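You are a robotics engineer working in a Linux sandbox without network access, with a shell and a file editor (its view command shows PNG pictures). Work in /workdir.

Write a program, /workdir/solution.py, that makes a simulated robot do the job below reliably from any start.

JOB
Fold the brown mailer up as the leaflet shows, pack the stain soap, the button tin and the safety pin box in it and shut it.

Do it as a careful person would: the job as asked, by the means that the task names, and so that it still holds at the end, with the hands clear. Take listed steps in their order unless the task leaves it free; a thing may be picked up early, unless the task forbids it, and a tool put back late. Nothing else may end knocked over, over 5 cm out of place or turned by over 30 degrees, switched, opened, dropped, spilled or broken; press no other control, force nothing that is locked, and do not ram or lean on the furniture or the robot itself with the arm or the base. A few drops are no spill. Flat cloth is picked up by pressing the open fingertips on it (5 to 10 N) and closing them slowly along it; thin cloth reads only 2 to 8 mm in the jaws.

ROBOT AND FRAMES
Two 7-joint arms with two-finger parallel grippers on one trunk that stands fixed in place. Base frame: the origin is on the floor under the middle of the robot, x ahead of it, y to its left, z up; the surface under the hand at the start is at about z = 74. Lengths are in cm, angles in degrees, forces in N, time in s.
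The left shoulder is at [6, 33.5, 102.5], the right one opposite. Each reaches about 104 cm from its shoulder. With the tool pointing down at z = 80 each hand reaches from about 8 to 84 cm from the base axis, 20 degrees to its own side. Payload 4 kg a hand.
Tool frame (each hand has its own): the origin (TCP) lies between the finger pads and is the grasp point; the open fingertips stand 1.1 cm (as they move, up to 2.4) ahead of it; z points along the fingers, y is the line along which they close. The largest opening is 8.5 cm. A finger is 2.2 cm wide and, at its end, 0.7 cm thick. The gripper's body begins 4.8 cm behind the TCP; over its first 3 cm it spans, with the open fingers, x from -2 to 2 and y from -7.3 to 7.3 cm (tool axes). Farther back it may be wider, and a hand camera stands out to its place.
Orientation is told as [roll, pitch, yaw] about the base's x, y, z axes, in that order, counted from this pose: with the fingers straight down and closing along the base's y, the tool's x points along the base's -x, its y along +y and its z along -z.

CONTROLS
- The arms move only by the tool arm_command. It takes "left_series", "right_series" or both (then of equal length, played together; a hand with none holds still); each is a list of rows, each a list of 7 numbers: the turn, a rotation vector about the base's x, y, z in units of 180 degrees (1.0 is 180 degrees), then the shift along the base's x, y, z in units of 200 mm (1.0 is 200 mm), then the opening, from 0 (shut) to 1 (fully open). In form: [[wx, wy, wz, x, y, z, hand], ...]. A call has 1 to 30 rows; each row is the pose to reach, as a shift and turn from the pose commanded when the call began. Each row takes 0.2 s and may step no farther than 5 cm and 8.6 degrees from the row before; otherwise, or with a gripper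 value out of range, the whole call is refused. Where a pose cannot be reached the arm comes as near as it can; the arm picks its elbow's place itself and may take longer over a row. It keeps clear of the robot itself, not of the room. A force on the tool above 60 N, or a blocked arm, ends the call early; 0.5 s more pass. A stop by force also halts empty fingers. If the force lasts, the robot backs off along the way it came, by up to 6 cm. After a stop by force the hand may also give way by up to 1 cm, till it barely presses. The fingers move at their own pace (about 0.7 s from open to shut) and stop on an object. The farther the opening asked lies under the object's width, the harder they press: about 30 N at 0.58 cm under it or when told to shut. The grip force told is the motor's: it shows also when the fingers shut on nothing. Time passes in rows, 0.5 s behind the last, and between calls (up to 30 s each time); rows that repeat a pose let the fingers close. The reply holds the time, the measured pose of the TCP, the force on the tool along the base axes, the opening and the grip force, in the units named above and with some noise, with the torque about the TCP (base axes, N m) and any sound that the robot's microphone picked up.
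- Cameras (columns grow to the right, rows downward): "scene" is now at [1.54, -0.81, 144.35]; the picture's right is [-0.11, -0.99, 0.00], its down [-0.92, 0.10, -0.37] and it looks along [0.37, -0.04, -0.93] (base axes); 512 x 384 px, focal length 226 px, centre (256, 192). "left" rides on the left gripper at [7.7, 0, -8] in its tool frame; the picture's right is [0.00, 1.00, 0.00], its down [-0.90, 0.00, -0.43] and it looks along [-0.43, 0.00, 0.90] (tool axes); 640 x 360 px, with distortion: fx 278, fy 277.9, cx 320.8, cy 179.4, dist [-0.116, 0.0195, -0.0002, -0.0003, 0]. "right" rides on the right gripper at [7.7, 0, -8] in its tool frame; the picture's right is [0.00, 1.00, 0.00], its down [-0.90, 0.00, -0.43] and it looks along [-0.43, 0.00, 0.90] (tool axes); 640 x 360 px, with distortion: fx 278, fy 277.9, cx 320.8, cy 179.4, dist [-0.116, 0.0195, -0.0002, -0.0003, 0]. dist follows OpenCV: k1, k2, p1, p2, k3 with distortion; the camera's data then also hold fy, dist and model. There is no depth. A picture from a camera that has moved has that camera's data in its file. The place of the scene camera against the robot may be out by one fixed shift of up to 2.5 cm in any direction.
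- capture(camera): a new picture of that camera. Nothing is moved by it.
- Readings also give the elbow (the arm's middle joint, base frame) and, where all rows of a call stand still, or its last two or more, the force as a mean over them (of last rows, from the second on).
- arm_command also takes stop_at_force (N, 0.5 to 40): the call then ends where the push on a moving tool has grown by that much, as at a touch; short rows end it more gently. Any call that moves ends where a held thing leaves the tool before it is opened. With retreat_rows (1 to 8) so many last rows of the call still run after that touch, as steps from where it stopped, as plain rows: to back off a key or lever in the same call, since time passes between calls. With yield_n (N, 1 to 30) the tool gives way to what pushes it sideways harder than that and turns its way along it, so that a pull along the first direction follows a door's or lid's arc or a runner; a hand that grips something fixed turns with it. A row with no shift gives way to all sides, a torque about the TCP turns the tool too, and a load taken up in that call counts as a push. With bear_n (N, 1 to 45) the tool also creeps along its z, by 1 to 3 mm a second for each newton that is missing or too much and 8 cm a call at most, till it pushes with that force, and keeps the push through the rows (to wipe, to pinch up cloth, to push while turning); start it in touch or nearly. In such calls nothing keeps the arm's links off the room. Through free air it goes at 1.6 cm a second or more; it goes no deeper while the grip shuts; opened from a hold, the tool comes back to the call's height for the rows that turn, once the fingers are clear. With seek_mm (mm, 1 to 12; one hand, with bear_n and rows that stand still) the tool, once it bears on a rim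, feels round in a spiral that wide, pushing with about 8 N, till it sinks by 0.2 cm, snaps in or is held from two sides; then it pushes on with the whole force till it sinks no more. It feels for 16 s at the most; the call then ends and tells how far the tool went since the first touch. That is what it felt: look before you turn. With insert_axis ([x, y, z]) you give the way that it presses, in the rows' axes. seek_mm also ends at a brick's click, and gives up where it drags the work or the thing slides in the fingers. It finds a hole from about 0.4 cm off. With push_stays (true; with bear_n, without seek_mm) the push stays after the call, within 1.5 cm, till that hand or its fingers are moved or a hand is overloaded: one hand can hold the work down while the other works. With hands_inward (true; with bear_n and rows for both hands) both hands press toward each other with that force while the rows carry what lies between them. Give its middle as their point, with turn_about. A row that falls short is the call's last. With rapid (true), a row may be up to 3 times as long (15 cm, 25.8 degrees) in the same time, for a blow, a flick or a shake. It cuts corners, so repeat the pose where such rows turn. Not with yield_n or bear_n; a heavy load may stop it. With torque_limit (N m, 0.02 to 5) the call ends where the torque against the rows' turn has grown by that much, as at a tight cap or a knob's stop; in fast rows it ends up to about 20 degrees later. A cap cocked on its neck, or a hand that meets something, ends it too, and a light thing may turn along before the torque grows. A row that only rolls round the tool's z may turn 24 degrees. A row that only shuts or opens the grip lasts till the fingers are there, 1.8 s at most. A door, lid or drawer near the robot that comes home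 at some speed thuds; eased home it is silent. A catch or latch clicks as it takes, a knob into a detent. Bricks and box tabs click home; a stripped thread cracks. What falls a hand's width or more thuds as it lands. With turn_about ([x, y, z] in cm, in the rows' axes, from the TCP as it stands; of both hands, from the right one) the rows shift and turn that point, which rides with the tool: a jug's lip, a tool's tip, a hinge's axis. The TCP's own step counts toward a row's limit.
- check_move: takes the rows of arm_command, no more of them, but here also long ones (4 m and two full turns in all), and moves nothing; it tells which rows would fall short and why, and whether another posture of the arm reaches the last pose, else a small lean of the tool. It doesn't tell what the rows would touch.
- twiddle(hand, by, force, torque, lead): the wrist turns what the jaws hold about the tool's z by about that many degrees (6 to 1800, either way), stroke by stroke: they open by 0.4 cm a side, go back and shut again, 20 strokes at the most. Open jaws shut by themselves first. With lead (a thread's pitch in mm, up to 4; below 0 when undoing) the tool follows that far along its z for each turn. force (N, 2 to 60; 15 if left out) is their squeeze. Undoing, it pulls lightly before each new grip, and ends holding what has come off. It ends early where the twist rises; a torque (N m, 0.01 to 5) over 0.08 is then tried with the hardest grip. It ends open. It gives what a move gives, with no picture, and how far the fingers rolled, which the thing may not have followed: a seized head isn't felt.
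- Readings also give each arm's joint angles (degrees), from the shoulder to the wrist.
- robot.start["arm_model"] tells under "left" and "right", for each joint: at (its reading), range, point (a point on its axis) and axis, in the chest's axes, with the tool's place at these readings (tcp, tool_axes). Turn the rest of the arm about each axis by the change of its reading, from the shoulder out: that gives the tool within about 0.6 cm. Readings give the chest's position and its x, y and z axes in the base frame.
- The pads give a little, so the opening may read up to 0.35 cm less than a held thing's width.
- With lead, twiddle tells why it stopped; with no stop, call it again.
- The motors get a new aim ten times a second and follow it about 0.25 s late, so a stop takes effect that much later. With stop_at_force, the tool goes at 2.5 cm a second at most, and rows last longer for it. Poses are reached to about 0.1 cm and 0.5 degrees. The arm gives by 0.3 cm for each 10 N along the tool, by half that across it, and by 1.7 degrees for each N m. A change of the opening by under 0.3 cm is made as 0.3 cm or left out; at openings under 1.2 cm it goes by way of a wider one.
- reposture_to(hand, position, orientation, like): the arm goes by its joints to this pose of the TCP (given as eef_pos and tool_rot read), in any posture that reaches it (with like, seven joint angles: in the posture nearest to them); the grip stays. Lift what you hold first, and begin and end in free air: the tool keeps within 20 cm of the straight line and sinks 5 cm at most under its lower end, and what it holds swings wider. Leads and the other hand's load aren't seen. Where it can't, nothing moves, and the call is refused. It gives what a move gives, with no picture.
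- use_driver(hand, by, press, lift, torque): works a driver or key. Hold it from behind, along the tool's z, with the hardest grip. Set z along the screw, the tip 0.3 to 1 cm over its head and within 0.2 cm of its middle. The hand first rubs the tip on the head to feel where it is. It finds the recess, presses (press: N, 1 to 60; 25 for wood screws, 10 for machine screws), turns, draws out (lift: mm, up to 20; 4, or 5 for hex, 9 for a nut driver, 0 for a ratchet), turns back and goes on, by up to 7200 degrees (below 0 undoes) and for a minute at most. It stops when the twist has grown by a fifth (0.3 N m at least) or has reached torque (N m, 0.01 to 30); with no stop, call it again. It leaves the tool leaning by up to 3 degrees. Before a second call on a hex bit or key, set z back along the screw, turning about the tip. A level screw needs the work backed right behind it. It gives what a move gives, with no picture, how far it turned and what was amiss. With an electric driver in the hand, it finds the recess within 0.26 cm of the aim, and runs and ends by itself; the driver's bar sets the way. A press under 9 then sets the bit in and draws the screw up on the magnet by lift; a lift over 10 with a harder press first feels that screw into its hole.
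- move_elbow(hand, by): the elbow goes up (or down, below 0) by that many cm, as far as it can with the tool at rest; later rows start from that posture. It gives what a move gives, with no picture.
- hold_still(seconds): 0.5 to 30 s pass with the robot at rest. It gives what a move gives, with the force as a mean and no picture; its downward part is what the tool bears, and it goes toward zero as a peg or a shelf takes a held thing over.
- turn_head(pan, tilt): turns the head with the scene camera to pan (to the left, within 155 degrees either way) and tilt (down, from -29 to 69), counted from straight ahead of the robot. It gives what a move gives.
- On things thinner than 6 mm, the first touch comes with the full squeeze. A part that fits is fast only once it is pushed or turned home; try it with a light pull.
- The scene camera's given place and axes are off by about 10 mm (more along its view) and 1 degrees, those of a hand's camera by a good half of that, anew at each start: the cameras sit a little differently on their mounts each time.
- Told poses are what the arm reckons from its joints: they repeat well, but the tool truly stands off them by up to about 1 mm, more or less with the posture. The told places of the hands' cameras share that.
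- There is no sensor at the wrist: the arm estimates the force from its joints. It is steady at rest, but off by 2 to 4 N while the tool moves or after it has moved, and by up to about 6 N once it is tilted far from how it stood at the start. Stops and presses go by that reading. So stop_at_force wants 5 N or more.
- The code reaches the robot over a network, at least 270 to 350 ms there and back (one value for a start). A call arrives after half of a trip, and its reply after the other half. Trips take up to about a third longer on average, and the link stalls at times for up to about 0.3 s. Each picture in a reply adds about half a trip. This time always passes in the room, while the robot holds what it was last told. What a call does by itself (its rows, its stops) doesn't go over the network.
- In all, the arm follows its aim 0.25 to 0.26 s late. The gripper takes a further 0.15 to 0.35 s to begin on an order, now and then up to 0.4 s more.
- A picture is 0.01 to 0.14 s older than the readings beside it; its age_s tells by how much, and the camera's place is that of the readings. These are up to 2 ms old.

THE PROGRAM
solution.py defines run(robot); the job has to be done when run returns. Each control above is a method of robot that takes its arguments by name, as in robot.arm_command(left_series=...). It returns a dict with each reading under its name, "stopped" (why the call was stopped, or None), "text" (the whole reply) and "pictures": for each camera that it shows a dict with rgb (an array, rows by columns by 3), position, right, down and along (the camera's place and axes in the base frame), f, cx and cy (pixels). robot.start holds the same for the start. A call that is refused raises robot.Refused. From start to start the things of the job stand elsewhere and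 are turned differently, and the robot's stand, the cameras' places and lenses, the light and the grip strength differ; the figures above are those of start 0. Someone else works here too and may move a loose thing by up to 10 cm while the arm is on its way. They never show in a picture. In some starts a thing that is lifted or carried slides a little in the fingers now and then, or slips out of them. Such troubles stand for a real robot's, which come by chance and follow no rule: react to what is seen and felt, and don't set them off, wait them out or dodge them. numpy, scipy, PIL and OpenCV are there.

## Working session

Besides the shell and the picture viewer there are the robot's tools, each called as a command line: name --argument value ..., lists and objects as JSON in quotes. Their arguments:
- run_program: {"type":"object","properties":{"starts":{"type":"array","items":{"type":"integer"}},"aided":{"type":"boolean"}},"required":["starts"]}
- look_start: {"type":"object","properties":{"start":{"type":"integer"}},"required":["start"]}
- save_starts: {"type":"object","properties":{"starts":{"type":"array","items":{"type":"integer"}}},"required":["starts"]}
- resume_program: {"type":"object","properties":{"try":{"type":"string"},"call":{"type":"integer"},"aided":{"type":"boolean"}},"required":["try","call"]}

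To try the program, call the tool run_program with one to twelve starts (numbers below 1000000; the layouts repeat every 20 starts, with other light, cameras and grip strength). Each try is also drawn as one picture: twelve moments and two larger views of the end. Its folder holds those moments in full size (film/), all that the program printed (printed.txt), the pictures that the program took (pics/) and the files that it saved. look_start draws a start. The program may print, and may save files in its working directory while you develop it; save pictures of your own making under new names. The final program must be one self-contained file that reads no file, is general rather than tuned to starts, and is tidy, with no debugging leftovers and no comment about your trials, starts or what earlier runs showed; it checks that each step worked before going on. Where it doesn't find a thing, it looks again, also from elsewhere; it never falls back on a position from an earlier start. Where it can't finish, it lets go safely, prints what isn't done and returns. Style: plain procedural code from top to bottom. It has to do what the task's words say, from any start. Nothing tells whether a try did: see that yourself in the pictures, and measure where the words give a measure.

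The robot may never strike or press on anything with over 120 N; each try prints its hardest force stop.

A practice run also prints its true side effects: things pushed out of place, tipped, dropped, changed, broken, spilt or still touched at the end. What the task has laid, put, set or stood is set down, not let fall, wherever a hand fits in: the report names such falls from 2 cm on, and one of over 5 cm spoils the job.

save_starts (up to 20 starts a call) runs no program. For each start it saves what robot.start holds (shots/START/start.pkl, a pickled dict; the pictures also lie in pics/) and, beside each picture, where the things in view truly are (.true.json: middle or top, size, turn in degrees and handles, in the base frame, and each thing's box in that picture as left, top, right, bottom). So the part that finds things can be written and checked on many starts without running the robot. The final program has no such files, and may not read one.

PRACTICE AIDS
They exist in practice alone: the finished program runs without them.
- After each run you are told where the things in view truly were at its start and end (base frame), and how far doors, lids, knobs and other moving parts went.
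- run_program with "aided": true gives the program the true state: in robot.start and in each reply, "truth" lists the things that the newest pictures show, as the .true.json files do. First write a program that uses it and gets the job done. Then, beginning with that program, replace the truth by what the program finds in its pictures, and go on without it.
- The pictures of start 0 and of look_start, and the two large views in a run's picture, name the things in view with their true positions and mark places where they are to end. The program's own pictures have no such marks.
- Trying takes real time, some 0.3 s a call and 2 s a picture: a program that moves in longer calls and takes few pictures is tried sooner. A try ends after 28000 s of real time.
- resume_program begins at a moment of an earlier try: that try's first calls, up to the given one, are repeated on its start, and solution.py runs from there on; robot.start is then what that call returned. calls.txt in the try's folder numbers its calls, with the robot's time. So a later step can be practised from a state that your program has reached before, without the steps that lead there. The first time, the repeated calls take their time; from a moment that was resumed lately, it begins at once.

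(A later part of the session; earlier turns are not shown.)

```bash
cd /workdir; cat > tab2.py <<'E'
import json,pickle,glob,numpy as np
A={}
for i in range(20):
    T={}
    for c in ['scene','left','right']:
        for t in json.load(open(f'shots/{i}/pics/000_{c}.true.json'))['things']:
            T[t['name']]=t
    m=T['brown mailer']; a=np.radians(m['yaw']+90); c=np.array(m['centre'])
    R=np.array([[np.cos(a),np.sin(a),0],[-np.sin(a),np.cos(a),0],[0,0,1]])
    for n,t in T.items():
        if 'pivot' in t:
            A.setdefault(n,[]).append(np.r_[R@(np.array(t['centre'])-c),R@(np.array(t['pivot'])-c),R@np.array(t['axis']),R@(np.array(t['handles'][0])-c) if 'handles' in t else [0,0,0],t['shut_open'],t['now']])
np.set_printoptions(precision=2,suppress=True,linewidth=200)
for n in sorted(A): print(f'{n:35s}',len(A[n]),np.mean(A[n],0), np.std(A[n],0).max().round(2))
E
python3 tab2.py; python3 -c "
import cv2
a=cv2.imread('shots/1/pics/000_scene.png')[100:300,0:230]
b=cv2.imread('shots/14/pics/000_scene.png')[60:200,0:210]
cv2.imwrite('v/a.png',cv2.resize(a,None,fx=5,fy=5,interpolation=cv2.INTER_CUBIC))
"
```

```text
brown mailer back wall              19 [ 8.83  0.01  0.    5.65  0.01  0.    0.   -1.    0.    0.    0.    0.   90.    0.    0.  ] 0.05
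brown mailer front wall             8 [-8.77 -0.01  0.   -5.63 -0.01  0.    0.    1.    0.    0.    0.    0.   90.    0.    0.  ] 0.05
brown mailer left back ear          20 [ 8.64 11.51  0.    8.87  9.01  0.    1.    0.    0.    8.25 13.45  0.   90.    0.    0.  ] 0.07
brown mailer left front ear         5 [-8.71 11.45  0.   -8.9   8.95  0.    1.   -0.    0.   -8.31 13.43  0.   90.    0.    0.  ] 0.06
brown mailer left inner wall        11 [-0.04 19.39  0.   -0.04 16.3   0.    1.    0.    0.   -0.06 21.74  0.   90.    0.    0.  ] 0.11
brown mailer left lid wing          16 [17.46 10.55  0.   17.26  8.22  0.    1.    0.    0.   18.61 12.82  0.   90.    0.    0.  ] 0.08
brown mailer left outer wall        19 [-0.01 12.49  0.   -0.02  9.32  0.    1.    0.    0.    0.    0.    0.   90.    0.    0.  ] 0.07
brown mailer left wall top          15 [-0.01 15.97  0.   -0.03 15.62  0.    1.    0.    0.    0.    0.    0.   90.    0.    0.  ] 0.08
brown mailer lid                    18 [17.45  0.04  0.   11.95  0.02  0.    0.   -1.    0.    0.    0.    0.   90.    0.    0.  ] 0.07
brown mailer right back ear         18 [  8.67 -11.5    0.     8.89  -8.99   0.    -1.    -0.     0.     8.29 -13.43   0.    90.     0.     0.  ] 0.07
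brown mailer right front ear        2 [ -8.63 -11.52   0.    -8.83  -9.     0.    -1.    -0.     0.    -8.22 -13.5    0.    90.     0.     0.  ] 0.08
brown mailer right inner wall       4 [  0.02 -19.44   0.     0.03 -16.32   0.    -1.    -0.     0.     0.01 -21.73   0.    90.     0.     0.  ] 0.1
brown mailer right lid wing         17 [ 17.51 -10.51   0.    17.29  -8.17   0.    -1.    -0.     0.    18.64 -12.78  -0.01  90.     0.    -0.01] 0.08
brown mailer right outer wall       11 [  0.02 -12.5    0.     0.02  -9.33   0.    -1.    -0.     0.     0.     0.     0.    90.     0.     0.  ] 0.06
brown mailer right wall top         6 [  0.05 -16.01   0.     0.03 -15.66   0.    -1.     0.     0.     0.     0.     0.    90.     0.     0.  ] 0.06
brown mailer tuck flap              12 [25.72  0.02  0.   22.91  0.03  0.    0.   -1.    0.   27.74  0.04  0.   90.    0.    0.  ] 0.13
```

View /workdir/v/a.png

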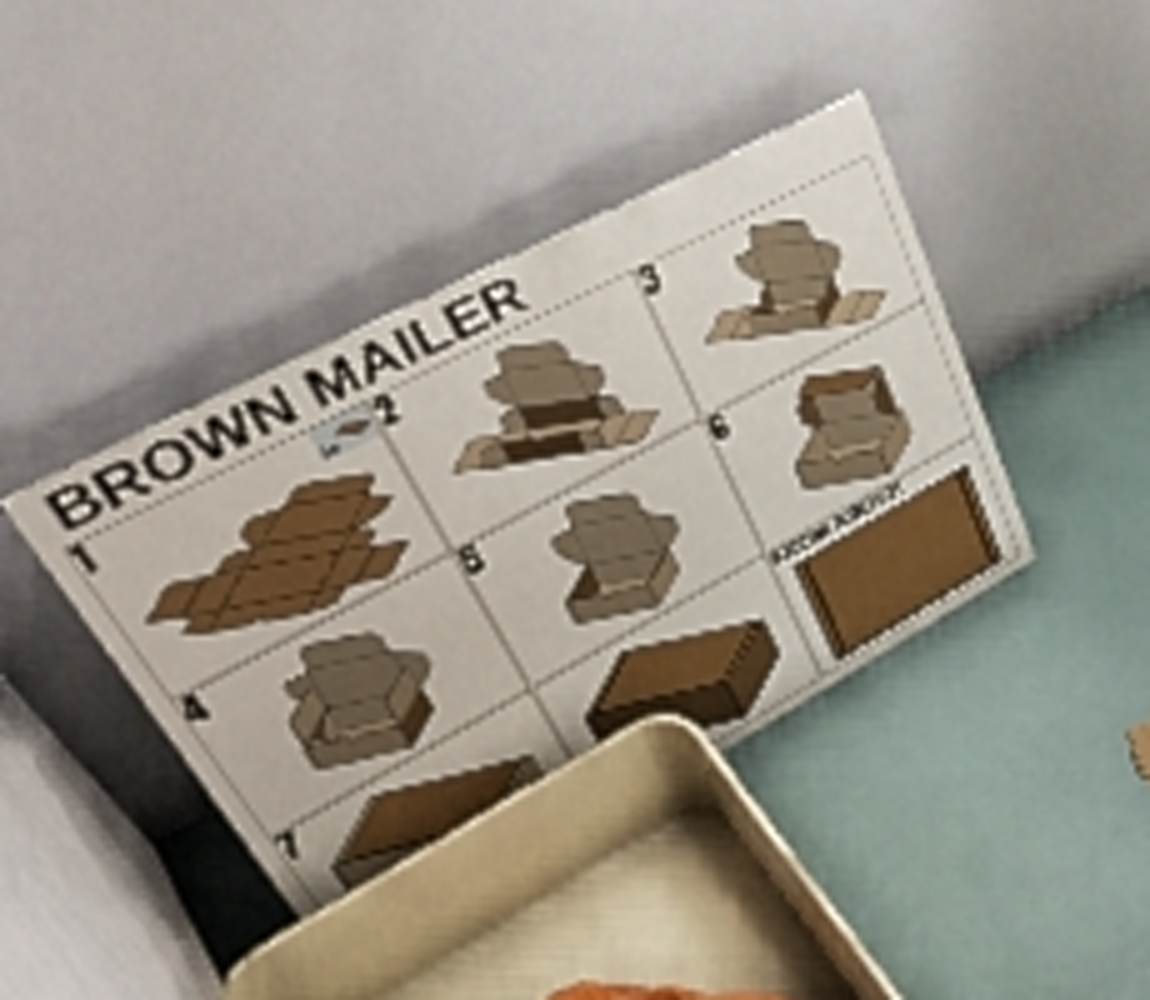

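```bash
cd /workdir; mkdir -p dev; cat > dev/lib.py <<'E'
import numpy as np, cv2, pickle, json
from scipy.spatial.transform import Rotation as Rot
np.set_printoptions(precision=2, suppress=True, linewidth=200)
R0 = np.diag([-1., 1., -1.])
HANDS = ('left', 'right')
S = {}
def A(*a): return np.array(a, float)
def unit(v): v = np.asarray(v, float); return v / np.linalg.norm(v)
def rot_of(rpy): return Rot.from_euler('xyz', rpy, degrees=True).as_matrix() @ R0
def rpy_of(R): return Rot.from_matrix(R @ R0).as_euler('xyz', degrees=True)
def turn(axis, deg): return Rot.from_rotvec(unit(axis) * np.radians(deg)).as_matrix()
def frame(z, x):
    z = unit(z); x = unit(np.asarray(x, float) - z * np.dot(x, z)); return np.column_stack([x, np.cross(z, x), z])
def measured(h):
    r = S['last']; return np.array(r[h + '_eef_pos'], float), rot_of(r[h + '_tool_rot'])
def begin(robot):
    S['robot'] = robot; S['last'] = robot.start; S['n'] = 0
    for h in HANDS:
        p, R = measured(h); S[h] = [p, R, min(1, robot.start[h + '_gripper_width'] / 8.5)]
    S['truth'] = {}
    note(robot.start)
def note(r):
    if h_ok(r): S['last'] = r
    for t in r.get('truth') or []: S['truth'][t['name'].replace('brown mailer ', '')] = t
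    return r
def h_ok(r): return 'left_eef_pos' in r
def steps(a, b, speed, spin):
    d = np.linalg.norm(b[0] - a[0]); w = np.degrees(Rot.from_matrix(b[1] @ a[1].T).magnitude())
    return max(1, int(np.ceil(max(d / speed, w / spin) - 1e-6)))
def between(a, b, t):
    w = Rot.from_matrix(b[1] @ a[1].T).as_rotvec()
    return [a[0] + (b[0] - a[0]) * t, Rot.from_rotvec(w * t).as_matrix() @ a[1], b[2]]
def move(left=None, right=None, speed=4., spin=8., **kw):
    """left/right: list of (p,R,open) waypoints (None keeps)."""
    ways = {h: w for h, w in (('left', left), ('right', right)) if w}
    cur = {h: list(S[h]) for h in ways}; rows = {h: [] for h in ways}
    for i in range(max(len(w) for w in ways.values())):
        nxt = {}
        for h, w in ways.items():
            g = w[min(i, len(w) - 1)]; g = list(g) + [None] * (3 - len(g))
            nxt[h] = [c if x is None else x for x, c in zip(g, cur[h])]
        n = max(steps(cur[h], nxt[h], speed, spin) for h in ways)
        for h in ways: rows[h] += [between(cur[h], nxt[h], (k + 1) / n) for k in range(n)]
        cur = nxt
    n = len(next(iter(rows.values())))
    for i in range(0, n, 30):
        args = {}
        for h in ways:
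            args[h + '_series'] = [[*(Rot.from_matrix(R @ S[h][1].T).as_rotvec() / np.pi), *((p - S[h][0]) / 20), float(np.clip(o, 0, 1))] for p, R, o in rows[h][i:i + 30]]
            args[h + '_series'] = [[float(x) for x in r] for r in args[h + '_series']]
        r = note(S['robot'].arm_command(**args, **kw))
        for h in ways: S[h] = rows[h][i:i + 30][-1]
        if r['stopped'] or 'bear_n' in kw:
            for h in ways: S[h] = [*measured(h), S[h][2]]
        if r['stopped']:
            print('STOP', r['stopped']); break
    return r
def shot(cam, name=None):
    r = note(S['robot'].capture(camera=cam)); p = r['pictures'][cam]
    if name: pickle.dump(p, open(name + '.pkl', 'wb')); cv2.imwrite(name + '.png', p['rgb'][..., ::-1])
    return p
CAM_P = A(7.7, 0, -8); CAM_R = np.column_stack([A(0, 1, 0), unit([-.903, 0, -.43]), unit([-.43, 0, .903])])
def cam_pose(eye, target, down):
    z = unit(np.array(target, float) - eye); y = unit(np.array(down, float) - z * np.dot(down, z)); C = np.column_stack([np.cross(y, z), y, z])
    R = C @ CAM_R.T
    return np.array(eye, float) - R @ CAM_P, R
def show(tag=''):
    r = S['last']
    print(tag, 't', r['time_s'], *[f"| {h[0]} {r[h+'_eef_pos']} {r[h+'_tool_rot']} F{r[h+'_wrist_force']} w{r[h+'_gripper_width']} err{np.linalg.norm(measured(h)[0]-S[h][0]):.2f}" for h in HANDS])
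E
cat > dev/e1.py <<'E'
def run(robot):
    begin(robot)
    print(robot.start.keys())
    r=move(left=[cam_pose(A(33.7,11.9,104),A(33.7,11.9,74),A(.9,-.44,0))], right=[(A(35,-35,107),None)]); print(r['text'], r.keys(), r['pictures'].keys())
    shot('left','blank1')
    move(left=[cam_pose(A(44,6.8,104),A(44,6.8,74),A(.9,-.44,0))]); show(); shot('left','blank2')
    move(left=[cam_pose(A(37.8,22,90),A(37.8,22,74),A(.9,-.44,0))]); show(); shot('left','blank3')
    move(left=[cam_pose(A(35,48,108),A(66,48,90),A(0,0,1))]); show(); shot('left','leaf1')
    shot('scene')
E
cat > mk.sh <<'E'
#!/bin/sh
cat dev/lib.py "$@" > solution.py; python3 -m py_compile solution.py
E
chmod +x mk.sh; ./mk.sh dev/e1.py
python3 -c "
import pickle,numpy as np
p=pickle.load(open('shots/0/start.pkl','rb'))['pictures']['scene']
for u,v in [(158,139),(158,110),(90,142),(370,188),(340,92),(157,107)]:
    d=p['along']+p['right']*(u-256)/p['f']+p['down']*(v-192)/p['f']; print(p['position']+d*(74-p['position'][2])/d[2])
"
```

```text
[54.80278169 29.73553137 74.        ]
[68.53505574 30.39709399 74.        ]
[56.28279901 54.57303316 74.        ]
[ 26.80558511 -42.45168984  74.        ]
[ 69.58591836 -43.02390172  74.        ]
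[70.09547564 30.86324374 74.        ]
```

```bash
cd /workdir; sed -i 's/A(35,48,108),A(66,48,90),A(0,0,1)/A(40,48,105),A(62,48,88),A(0,0,1)/' dev/e1.py; ./mk.sh dev/e1.py
```

```text
(no output)
```

run_program --starts '[0]' --aided true

```text
start 0: the program ran to its end; ended at 13 s after 9 calls; force stops 0; side effects: none; picture: runs/002_start0/film.png
truly, at the start (base frame, cm): brown mailer middle [33.7, 11.9, 74.1], turned -116.0 degrees; stain soap middle [37.2, -19.4, 75.7], turned -80.0 degrees; brown mailer inside top [34.1, 11.7, 74.3], turned -116.0 degrees; button tin middle [28.2, -20.4, 75.7], turned -84.0 degrees; safety pin box middle [45.6, -18.4, 75.7], turned -89.0 degrees; brown mailer left back ear middle [46.5, 18.5, 74.1], turned to 0.0 degrees (shut 90.0, open 0.0); goods board middle [37.2, -19.4, 74.4], turned -84.0 degrees; brown mailer left outer wall middle [39.2, 23.1, 74.1], turned to -0.0 degrees (shut 90.0, open 0.0); brown mailer back wall middle [41.7, 8.0, 74.1], turned to -0.0 degrees (shut 90.0, open 0.0); brown mailer left wall top middle [40.7, 26.3, 74.1], turned to 0.0 degrees (shut 90.0, open 0.0); brown mailer left lid wing middle [54.0, 13.7, 74.1], turned to 0.0 degrees (shut 90.0, open 0.0); brown mailer left inner wall middle [42.2, 29.4, 74.1], turned to 0.0 degrees (shut 90.0, open 0.0); brown mailer lid middle [49.4, 4.3, 74.1], turned to -0.0 degrees (shut 90.0, open 0.0); brown mailer left front ear middle [30.9, 26.0, 74.1], turned to -0.0 degrees (shut 90.0, open 0.0); brown mailer right lid wing middle [44.9, -5.2, 74.1], turned to 0.0 degrees (shut 90.0, open 0.0); brown mailer front wall middle [25.8, 15.7, 74.1], turned to 0.0 degrees (shut 90.0, open 0.0)
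truly, at the end (base frame, cm): brown mailer middle [33.7, 11.9, 74.1], turned -116.0 degrees; stain soap middle [37.2, -19.4, 75.7], turned -80.0 degrees; brown mailer inside top [34.1, 11.7, 74.3], turned -116.0 degrees; button tin middle [28.2, -20.4, 75.7], turned -84.0 degrees; safety pin box middle [45.6, -18.4, 75.7], turned -89.0 degrees; mailer leaflet middle [62.3, 53.5, 88.3], turned -90.0 degrees; orange t-shirt middle [37.1, 67.6, 77.7], its own corners (two of the hem, then the upper outer ends) [[37.5, 59.7, 74.6], [36.7, 66.9, 74.6], [46.9, 72.5, 74.6], [29.4, 62.1, 74.6]], the middle of its top edge [39.4, 76.0, 75.0], 20% lying open; dryer basket middle [38.0, 67.3, 78.5], turned 0.0 degrees; brown mailer left inner wall middle [42.2, 29.4, 74.1], turned to 0.0 degrees (shut 90.0, open 0.0); brown mailer left wall top middle [40.7, 26.3, 74.1], turned to 0.0 degrees (shut 90.0, open 0.0); goods board middle [37.2, -19.4, 74.4], turned -84.0 degrees; brown mailer left outer wall middle [39.2, 23.1, 74.1], turned to -0.0 degrees (shut 90.0, open 0.0); brown mailer left front ear middle [30.9, 26.0, 74.1], turned to -0.0 degrees (shut 90.0, open 0.0); brown mailer left back ear middle [46.5, 18.5, 74.1], turned to 0.0 degrees (shut 90.0, open 0.0); brown mailer left lid wing middle [54.0, 13.7, 74.1], turned to 0.0 degrees (shut 90.0, open 0.0)
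truly, parts that move: brown mailer left back ear turns from 90 (shut) to 0 (open) degrees: 0 at the start, 0 to 0 on the way, 0 at the end; brown mailer left outer wall turns from 90 (shut) to 0 (open) degrees: -0 at the start, -0 to -0 on the way, -0 at the end; brown mailer back wall turns from 90 (shut) to 0 (open) degrees: -0 at the start, -0 to -0 on the way, -0 at the end; brown mailer left wall top turns from 90 (shut) to 0 (open) degrees: 0 at the start, 0 to 0 on the way, 0 at the end; brown mailer left lid wing turns from 90 (shut) to 0 (open) degrees: 0 at the start, 0 to 0 on the way, 0 at the end; brown mailer left inner wall turns from 90 (shut) to 0 (open) degrees: 0 at the start, 0 to 0 on the way, 0 at the end; brown mailer lid turns from 90 (shut) to 0 (open) degrees: -0 at the start, -0 to -0 on the way, -0 at the end; brown mailer left front ear turns from 90 (shut) to 0 (open) degrees: -0 at the start, -0 to -0 on the way, -0 at the end
dict_keys(['stopped', 'text', 'time_s', 'left_eef_pos', 'left_tool_rot', 'left_wrist_force', 'left_moment', 'left_gripper_width', 'left_gripper_force', 'left_joint angles', 'left_elbow', 'right_eef_pos', 'right_tool_rot', 'right_wrist_force', 'right_moment', 'right_gripper_width', 'right_gripper_force', 'right_joint angles', 'right_elbow', 'chest position', 'chest axes', 'head pan, tilt', 'truth', 'pictures', 'arm_model'])
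time_s: 3.3
left_eef_pos: [36.8, 10.34, 93.48]
left_tool_rot: [-0.1, 25.3, -26.1]
left_wrist_force: [0.1, 0.6, 0.3]
left_moment: [-0.24, -0.06, -0.1]
left_gripper_width: 8.51
left_gripper_force: 0.1
left_joint angles: [12.2, 40.3, -37.1, 84.0, 14.0, 87.0, 155.1]
left_elbow: [32.5, 27.9, 134.8]
right_eef_pos: [34.99, -34.98, 107.02]
right_tool_rot: [0.1, -0.1, -0.1]
right_wrist_force: [0.8, 0.8, -0.9]
right_moment: [-0.17, 0.03, -0.06]
right_gripper_width: 8.51
right_gripper_force: 0.0
right_joint angles: [-93.9, 9.0, -97.8, 102.8, 9.0, 78.4, 174.0]
right_elbow: [4.31, -38.9, 144.09]
left joints allow a turn about the tool's z of: [60.0, -360.0]
right joints allow a turn about the tool's z of: [360.0, -70.0]
chest position: [0.02, -0.0, 102.49]
chest axes: [[1.0, -0.0001, -0.0001], [0.0001, 1.0, 0.0], [0.0001, 0.0, 1.0]]
head pan, tilt: [-6.4, 68.1] dict_keys(['stopped', 'text', 'time_s', 'left_eef_pos', 'left_tool_rot', 'left_wrist_force', 'left_moment', 'left_gripper_width', 'left_gripper_force', 'left_joint angles', 'left_elbow', 'right_eef_pos', 'right_tool_rot', 'right_wrist_force', 'right_moment', 'right_gripper_width', 'right_gripper_force', 'right_joint angles', 'right_elbow', "left joints allow a turn about the tool's z of", "right joints allow a turn about the tool's z of", 'chest position', 'chest axes', 'head pan, tilt', 'truth', 'pictures']) dict_keys([])
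 t 5.2 | l [47.1, 5.26, 93.42] [-0.2, 25.6, -26.0] F[-0.7, 0.4, -0.9] w8.51 err0.07 | r [34.98, -34.94, 107.02] [0.0, -0.1, -0.1] F[-0.2, 1.7, -1.4] w8.51 err0.07
 t 7.8 | l [40.9, 20.48, 79.5] [-0.3, 25.4, -26.1] F[-1.7, 0.4, -0.6] w8.51 err0.07 | r [34.98, -34.97, 107.01] [0.1, 0.0, -0.1] F[-0.4, 1.3, -1.1] w8.51 err0.04
 t 11.8 | l [50.56, 47.92, 101.26] [0.0, -26.7, 0.2] F[-0.1, 0.7, -0.9] w8.51 err0.14 | r [34.99, -34.97, 107.01] [0.0, 0.0, -0.1] F[-0.6, 1.4, -1.8] w8.51 err0.03
```

```bash
cd /workdir; ls -R runs/002_start0; cat runs/002_start0/calls.txt | cut -c1-200; python3 -c "
import cv2,glob
for n in ['leaf1','blank1','blank2','blank3']:
    a=cv2.imread(glob.glob(f'runs/002_start0/**/{n}.png',recursive=True)[0])
    cv2.imwrite(f'v/{n}.png',cv2.resize(a[::-1,::-1],None,fx=2.4,fy=2.4,interpolation=cv2.INTER_CUBIC))
"
```

```text
runs/002_start0:
blank1.pkl
blank1.png
blank2.pkl
blank2.png
blank3.pkl
blank3.png
calls.txt
film
film.png
leaf1.pkl
leaf1.png
pics
printed.txt
solution.py

runs/002_start0/film:
00_0s.png
01_0s.png
02_5s.png
03_5s.png
04_5s.png
05_12s.png
06_12s.png
07_13s.png
08_13s.png
09_13s.png
10_13s.png
11_13s.png

runs/002_start0/pics:
000_left.json
000_left.png
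000_right.json
000_right.png
000_scene.json
000_scene.png
002_left.json
002_left.png
005_left.json
005_left.png
007_left.json
007_left.png
010_left.json
010_left.png
011_scene.json
011_scene.png
1 3.3 s arm_command
2 3.6 s capture
3 5.2 s arm_command
4 5.5 s capture
5 7.8 s arm_command
6 8.1 s capture
7 11.8 s arm_command
8 12.2 s capture
9 12.7 s capture
```

View /workdir/v/leaf1.png

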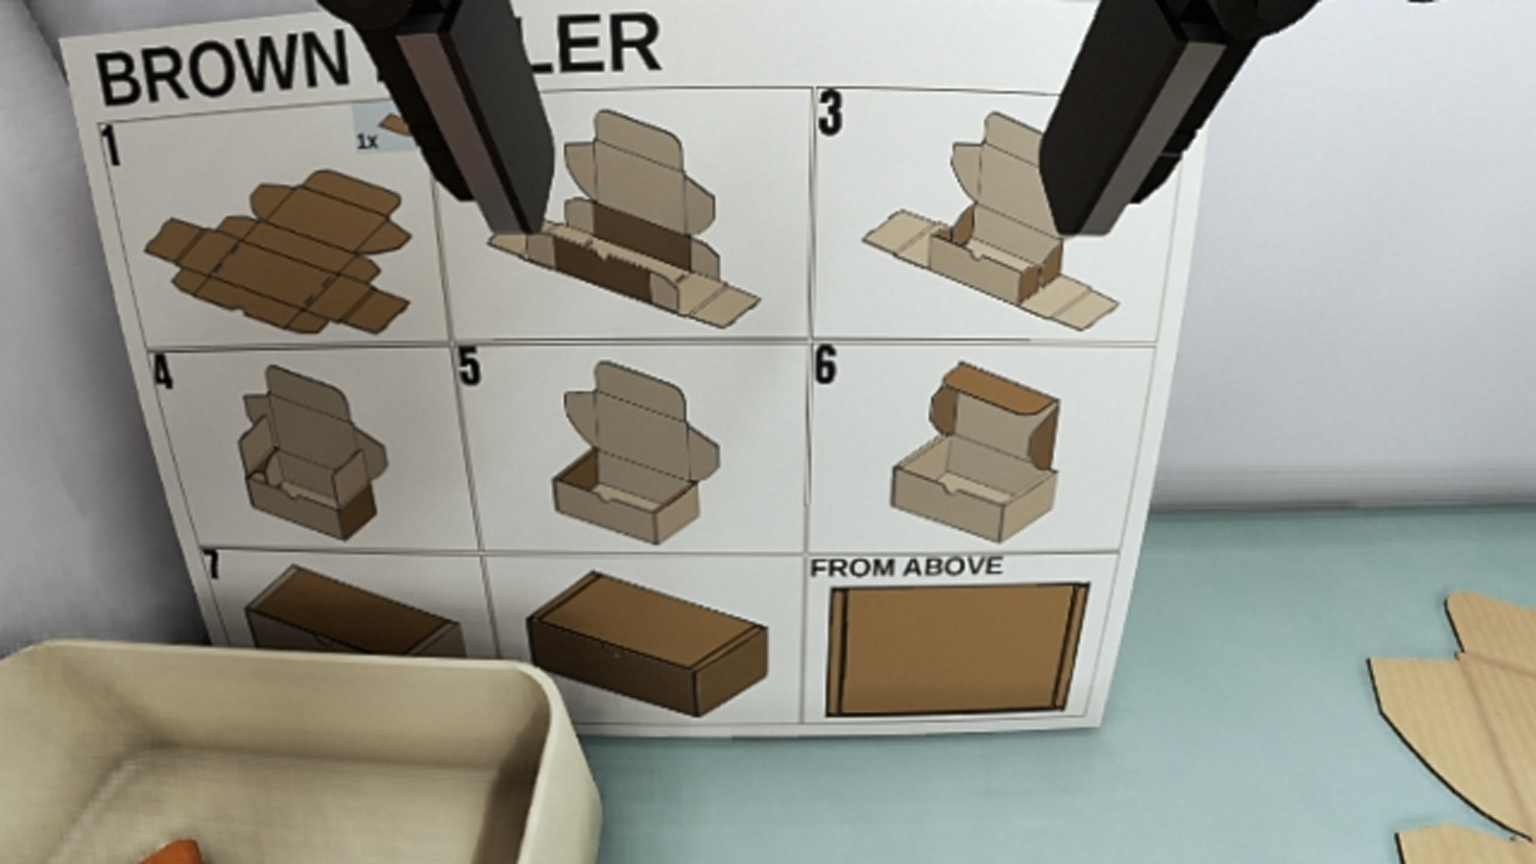

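View /workdir/v/blank1.png

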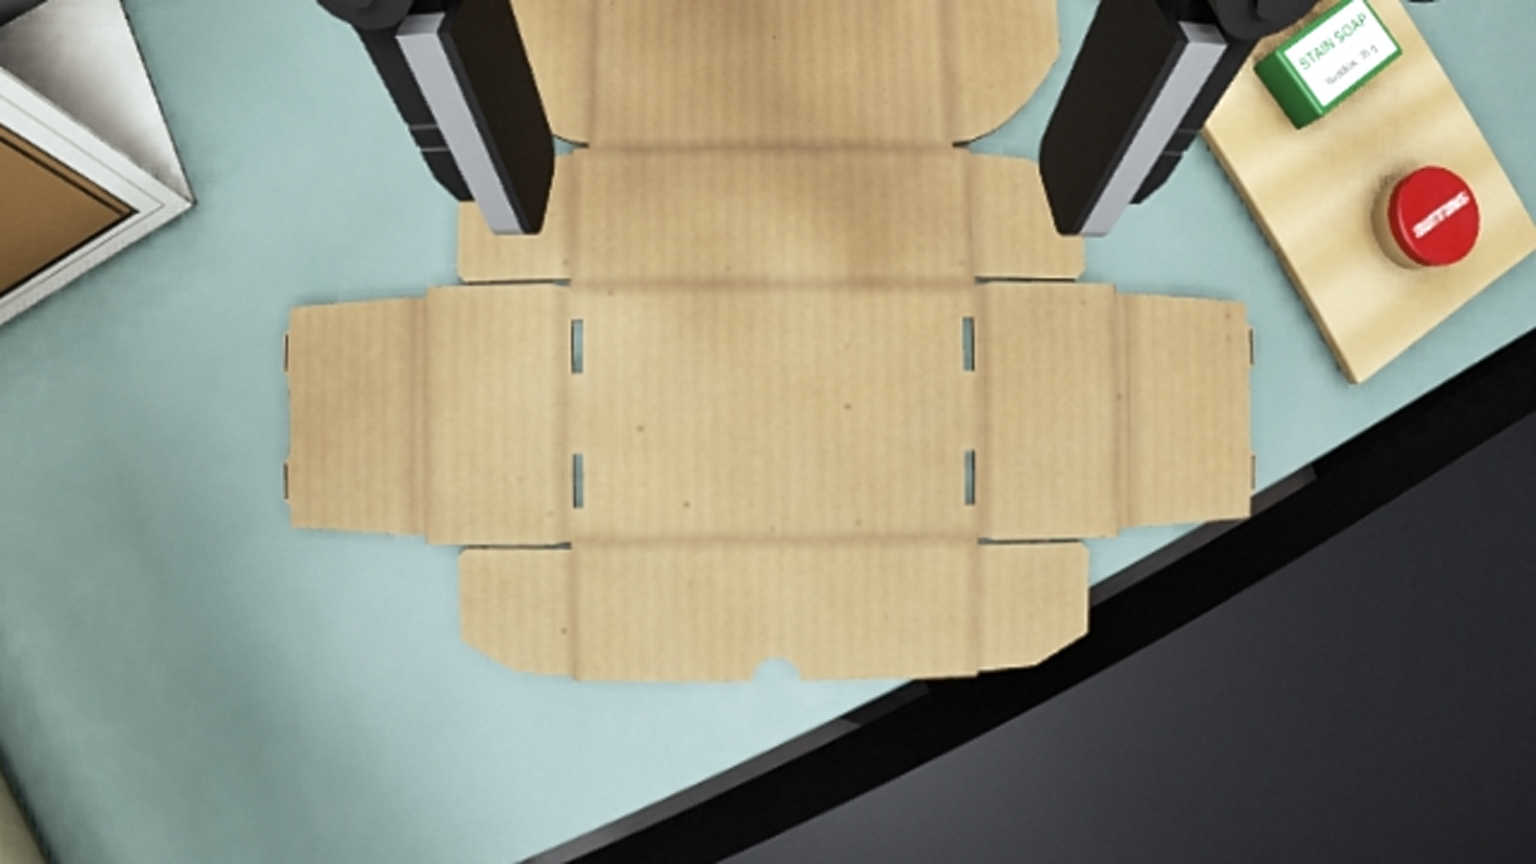

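```bash
cd /workdir; cat > dev/vis.py <<'E'
import numpy as np, cv2, pickle
def project(p, P):
    P = np.asarray(P, float); d = P - p['position']
    z = d @ p['along']; x = d @ p['right'] / z; y = d @ p['down'] / z
    if 'dist' in p:
        k1, k2, p1, p2, k3 = p['dist']; r2 = x * x + y * y; k = 1 + r2 * (k1 + r2 * (k2 + r2 * k3))
        x, y = x * k + 2 * p1 * x * y + p2 * (r2 + 2 * x * x), y * k + p1 * (r2 + 2 * y * y) + 2 * p2 * x * y
    return np.stack([p['cx'] + p['f'] * x, p['cy'] + p.get('fy', p['f']) * y], -1)
def rect(p, c, yaw, ur, vr, z, s):
    a = np.radians(yaw); U = np.array([np.cos(a), np.sin(a), 0]); V = np.array([-np.sin(a), np.cos(a), 0])
    u = ur[1] - np.arange(int((ur[1] - ur[0]) * s)) / s; v = vr[1] - np.arange(int((vr[1] - vr[0]) * s)) / s
    P = np.array([c[0], c[1], z]) + u[:, None, None] * U + v[None, :, None] * V
    m = project(p, P).astype(np.float32) - .5
    return cv2.remap(np.ascontiguousarray(p['rgb'][..., ::-1]), m[..., 0], m[..., 1], cv2.INTER_CUBIC)
def grid(im, ur, vr, s):
    for u in range(int(ur[0]), int(ur[1]) + 1):
        y = int(round((ur[1] - u) * s)); cv2.putText(im, str(u), (2, y + 4), 0, .4, (0, 0, 255))
        for v in range(int(vr[0]), int(vr[1]) + 1):
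            x = int(round((vr[1] - v) * s)); cv2.circle(im, (x, y), 1, (255, 0, 0), -1)
            if u == int(ur[0]) + 1: cv2.putText(im, str(v), (x - 8, y + 15), 0, .4, (0, 0, 255))
    return im
E
python3 -c "
from dev.vis import *
p=pickle.load(open('runs/002_start0/blank2.pkl','rb'))
cv2.imwrite('v/a.png',grid(rect(p,(33.7,11.9),-26,(-14,31),(-24,24),74.3,26),(-14,31),(-24,24),26))
p=pickle.load(open('runs/002_start0/blank3.pkl','rb'))
cv2.imwrite('v/b.png',grid(rect(p,(33.7,11.9),-26,(-13,13),(2,24),74.3,44),(-13,13),(2,24),44))
"
```

```text
(no output)
```

View /workdir/v/a.png

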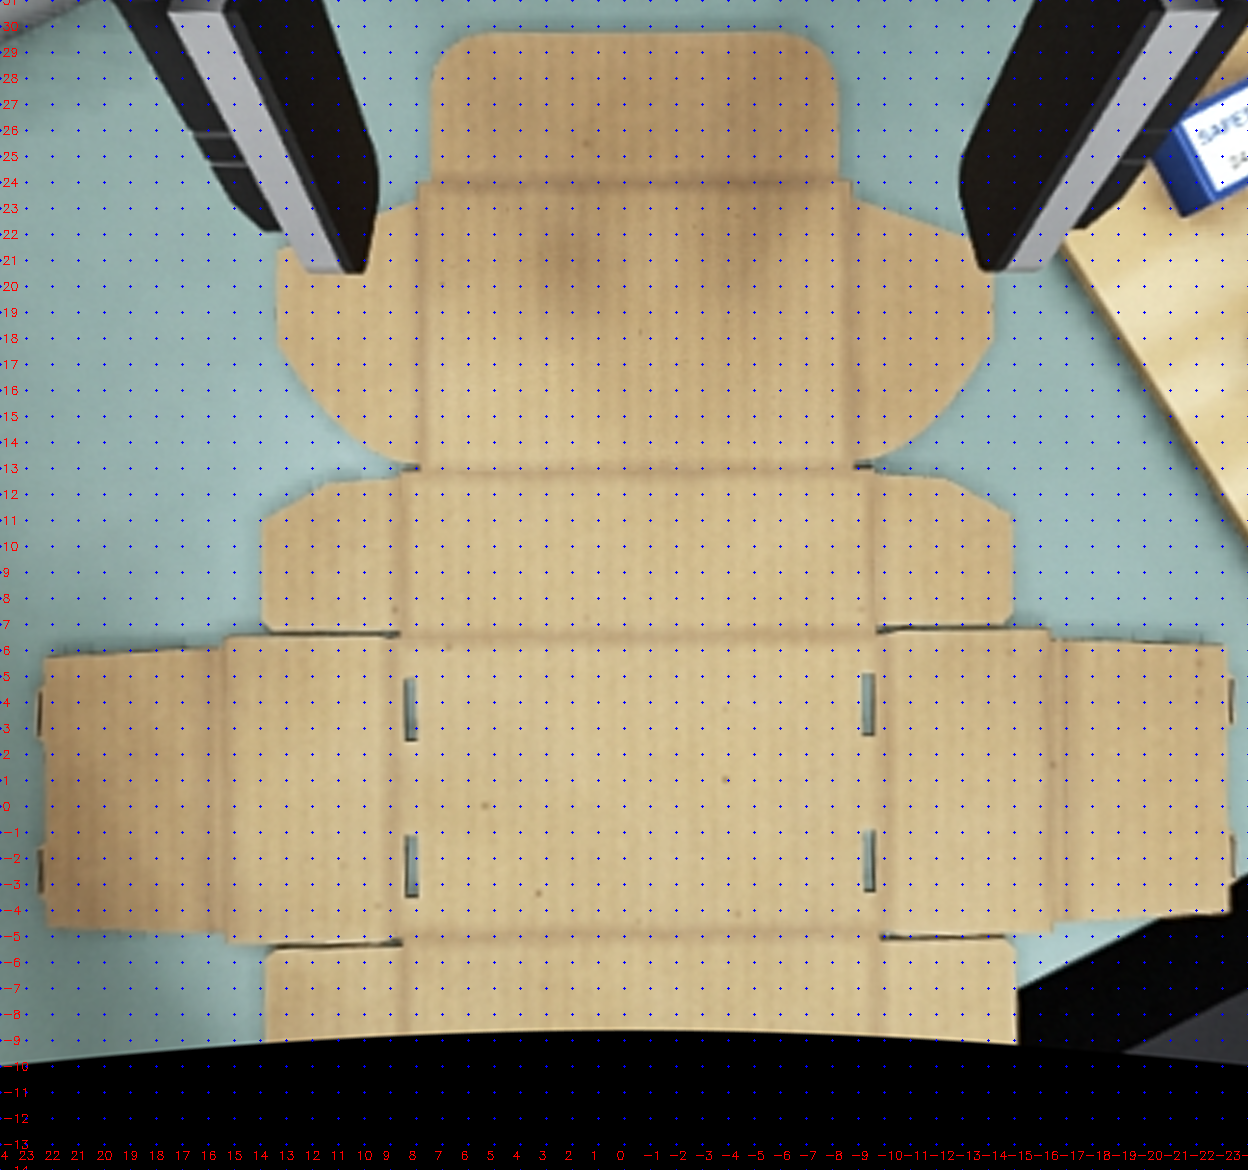

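View /workdir/v/b.png

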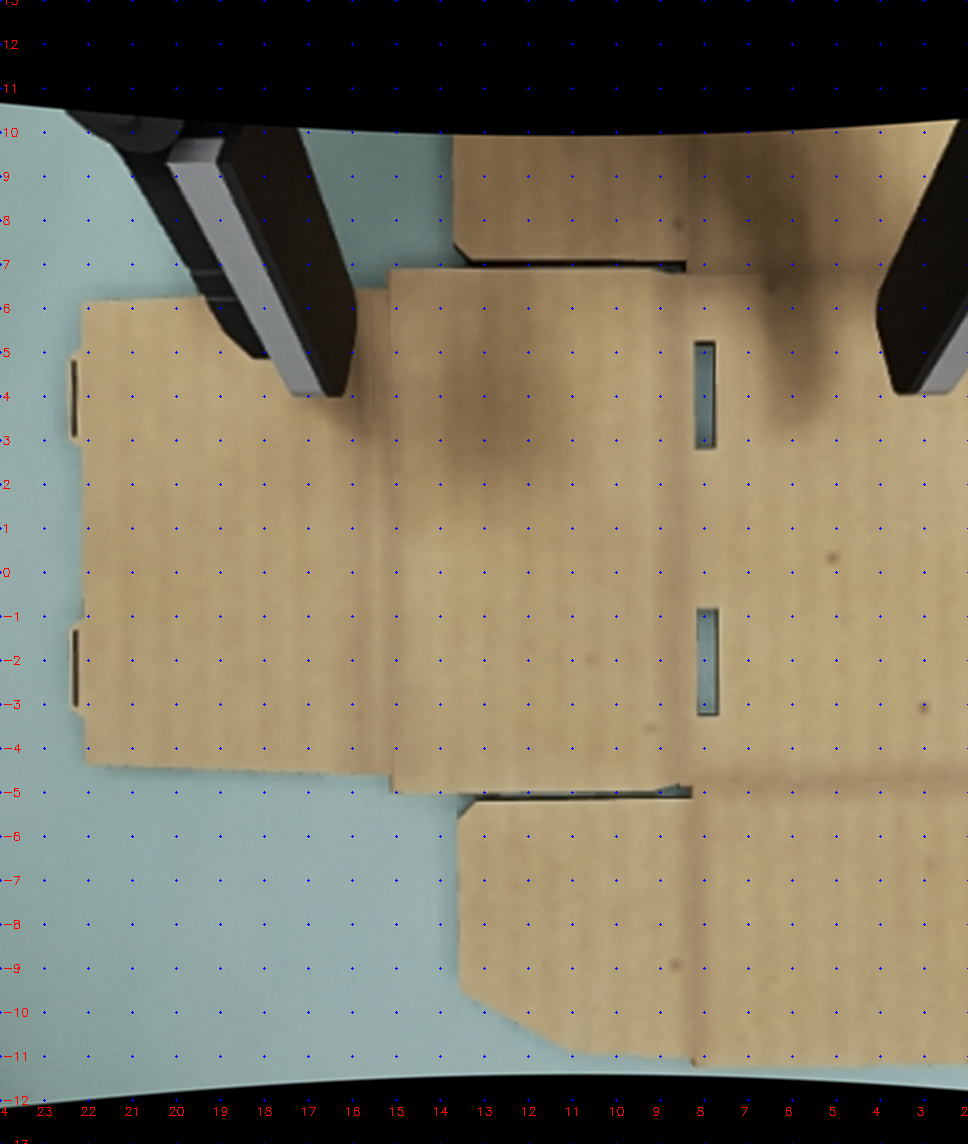

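```bash
cd /workdir; cat > dev/e2.py <<'E'
def run(robot):
    begin(robot)
    P=A(42,12,92)
    eye=cam_pose(A(42,-22,101),A(42,12,101),A(0,0,1))
    move(left=[(P,rot_of([0,0,0]),0)], right=[(A(42,-20,106),rot_of([0,0,60])),eye]); show(); shot('right','g_side_closed')
    move(left=[(P,rot_of([0,0,90]),0)]); show(); shot('right','g_front_closed')
    move(left=[(P,None,.5)]*4); show(); shot('right','g_front_half')
    move(left=[(P,None,1)]*4); show(); shot('right','g_front_open')
    shot('scene')
E
./mk.sh dev/e2.py
```

```text
(no output)
```

run_program --starts '[15]' --aided true

```text
start 15: the program ran to its end; ended at 15 s after 9 calls; force stops 0; side effects: none; picture: runs/003_start15/film.png
truly, at the start (base frame, cm): brown mailer middle [37.6, 12.8, 74.1], turned -92.0 degrees; stain soap middle [50.4, -28.5, 75.7], turned -97.0 degrees; brown mailer inside top [38.0, 12.8, 74.3], turned -92.0 degrees; button tin middle [41.5, -26.8, 75.7], turned -101.0 degrees; safety pin box middle [58.7, -30.2, 75.7], turned -106.0 degrees; brown mailer back wall middle [46.4, 12.6, 74.1], turned to -0.0 degrees (shut 90.0, open 0.0); brown mailer right back ear middle [46.0, 1.1, 74.1], turned to 0.0 degrees (shut 90.0, open 0.0); brown mailer right outer wall middle [37.3, 0.3, 74.1], turned to -0.0 degrees (shut 90.0, open 0.0); brown mailer lid middle [55.1, 12.4, 74.1], turned to -0.0 degrees (shut 90.0, open 0.0); brown mailer right lid wing middle [54.8, 1.8, 74.1], turned to 0.0 degrees (shut 90.0, open 0.0); goods board middle [50.4, -28.5, 74.4], turned -101.0 degrees; brown mailer right wall top middle [37.2, -3.2, 74.1], turned to 0.0 degrees (shut 90.0, open 0.0); brown mailer right inner wall middle [37.1, -6.6, 74.1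], turned to 0.0 degrees (shut 90.0, open 0.0); brown mailer left back ear middle [46.6, 24.1, 74.1], turned to 0.0 degrees (shut 90.0, open 0.0); brown mailer front wall middle [28.8, 13.1, 74.1], turned to 0.0 degrees (shut 90.0, open 0.0); brown mailer right front ear middle [28.6, 1.6, 74.1], turned to -0.0 degrees (shut 90.0, open 0.0)
truly, at the end (base frame, cm): brown mailer middle [37.6, 12.8, 74.1], turned -92.0 degrees; stain soap middle [50.4, -28.5, 75.7], turned -97.0 degrees; brown mailer inside top [38.0, 12.8, 74.3], turned -92.0 degrees; button tin middle [41.5, -26.8, 75.7], turned -101.0 degrees; safety pin box middle [58.7, -30.2, 75.7], turned -106.0 degrees; brown mailer back wall middle [46.4, 12.6, 74.1], turned to -0.0 degrees (shut 90.0, open 0.0); brown mailer right back ear middle [46.0, 1.1, 74.1], turned to 0.0 degrees (shut 90.0, open 0.0); brown mailer right outer wall middle [37.3, 0.3, 74.1], turned to -0.0 degrees (shut 90.0, open 0.0); brown mailer left back ear middle [46.6, 24.1, 74.1], turned to 0.0 degrees (shut 90.0, open 0.0); brown mailer lid middle [55.1, 12.4, 74.1], turned to -0.0 degrees (shut 90.0, open 0.0); brown mailer front wall middle [28.8, 13.1, 74.1], turned to 0.0 degrees (shut 90.0, open 0.0); brown mailer left outer wall middle [38.0, 25.3, 74.1], turned to -0.0 degrees (shut 90.0, open 0.0); brown mailer right wall top middle [37.2, -3.2, 74.1], turned to 0.0 degrees (shut 90.0, open 0.0); brown mailer right lid wing middle [54.8, 1.8, 74.1], turned to 0.0 degrees (shut 90.0, open 0.0); brown mailer right front ear middle [28.6, 1.6, 74.1], turned to -0.0 degrees (shut 90.0, open 0.0); brown mailer left wall top middle [38.0, 28.8, 74.1], turned to 0.0 degrees (shut 90.0, open 0.0)
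truly, parts that move: brown mailer back wall turns from 90 (shut) to 0 (open) degrees: -0 at the start, -0 to -0 on the way, -0 at the end; brown mailer right back ear turns from 90 (shut) to 0 (open) degrees: 0 at the start, 0 to 0 on the way, 0 at the end; brown mailer right outer wall turns from 90 (shut) to 0 (open) degrees: -0 at the start, -0 to -0 on the way, -0 at the end; brown mailer lid turns from 90 (shut) to 0 (open) degrees: -0 at the start, -0 to -0 on the way, -0 at the end; brown mailer right lid wing turns from 90 (shut) to 0 (open) degrees: 0 at the start, 0 to 0 on the way, 0 at the end; brown mailer right wall top turns from 90 (shut) to 0 (open) degrees: 0 at the start, 0 to 0 on the way, 0 at the end; brown mailer right inner wall turns from 90 (shut) to 0 (open) degrees: 0 at the start, 0 to 0 on the way, 0 at the end; brown mailer left back ear turns from 90 (shut) to 0 (open) degrees: 0 at the start, 0 to 0 on the way, 0 at the end
 t 4.4 | l [41.96, 12.02, 92.07] [0.1, 0.1, 0.0] F[1.1, -1.6, 1.2] w0.0 err0.08 | r [41.81, -11.36, 104.57] [0.0, -64.4, 89.7] F[3.6, -1.2, 0.4] w8.51 err0.23
 t 8.1 | l [42.0, 12.07, 92.04] [0.2, 0.0, 90.3] F[-0.3, -0.4, 0.9] w0.0 err0.08 | r [41.84, -11.4, 104.57] [0.0, -64.2, 89.7] F[4.5, -1.3, 0.1] w8.51 err0.18
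 t 10.9 | l [42.02, 12.07, 92.03] [0.1, 0.0, 90.2] F[-0.3, -0.1, 0.8] w4.22 err0.08 | r [41.83, -11.4, 104.57] [0.0, -64.2, 89.7] F[4.3, -1.2, 0.0] w8.51 err0.19
 t 13.8 | l [42.02, 12.07, 92.03] [0.1, 0.0, 90.2] F[-0.2, -0.3, 1.0] w8.51 err0.08 | r [41.84, -11.4, 104.57] [0.0, -64.2, 89.7] F[4.2, -1.4, -0.1] w8.51 err0.18
```

```bash
cd /workdir; python3 -c "
from dev.vis import *
out=[]
for n in ['g_side_closed','g_front_closed','g_front_half','g_front_open']:
    p=pickle.load(open(f'runs/003_start15/{n}.pkl','rb'))
    s=26; ur=(-4,24); vr=(-11,11) if 'side' in n else (-8,8)
    u = ur[1] - np.arange(int((ur[1] - ur[0]) * s)) / s; v = vr[1] - np.arange(int((vr[1] - vr[0]) * s)) / s
    P=np.array([42,12,92.])+u[:,None,None]*np.array([0,0,1.])+v[None,:,None]*np.array([-1.,0,0])
    m=project(p,P).astype(np.float32)-.5
    im=cv2.remap(np.ascontiguousarray(p['rgb'][..., ::-1]), m[..., 0], m[..., 1], cv2.INTER_CUBIC)
    im=(255*(im/255.)**.55).astype(np.uint8)
    out.append(grid(im,ur,vr,s))
cv2.imwrite('v/a.png',np.hstack(out))
"
```

```text
(no output)
```

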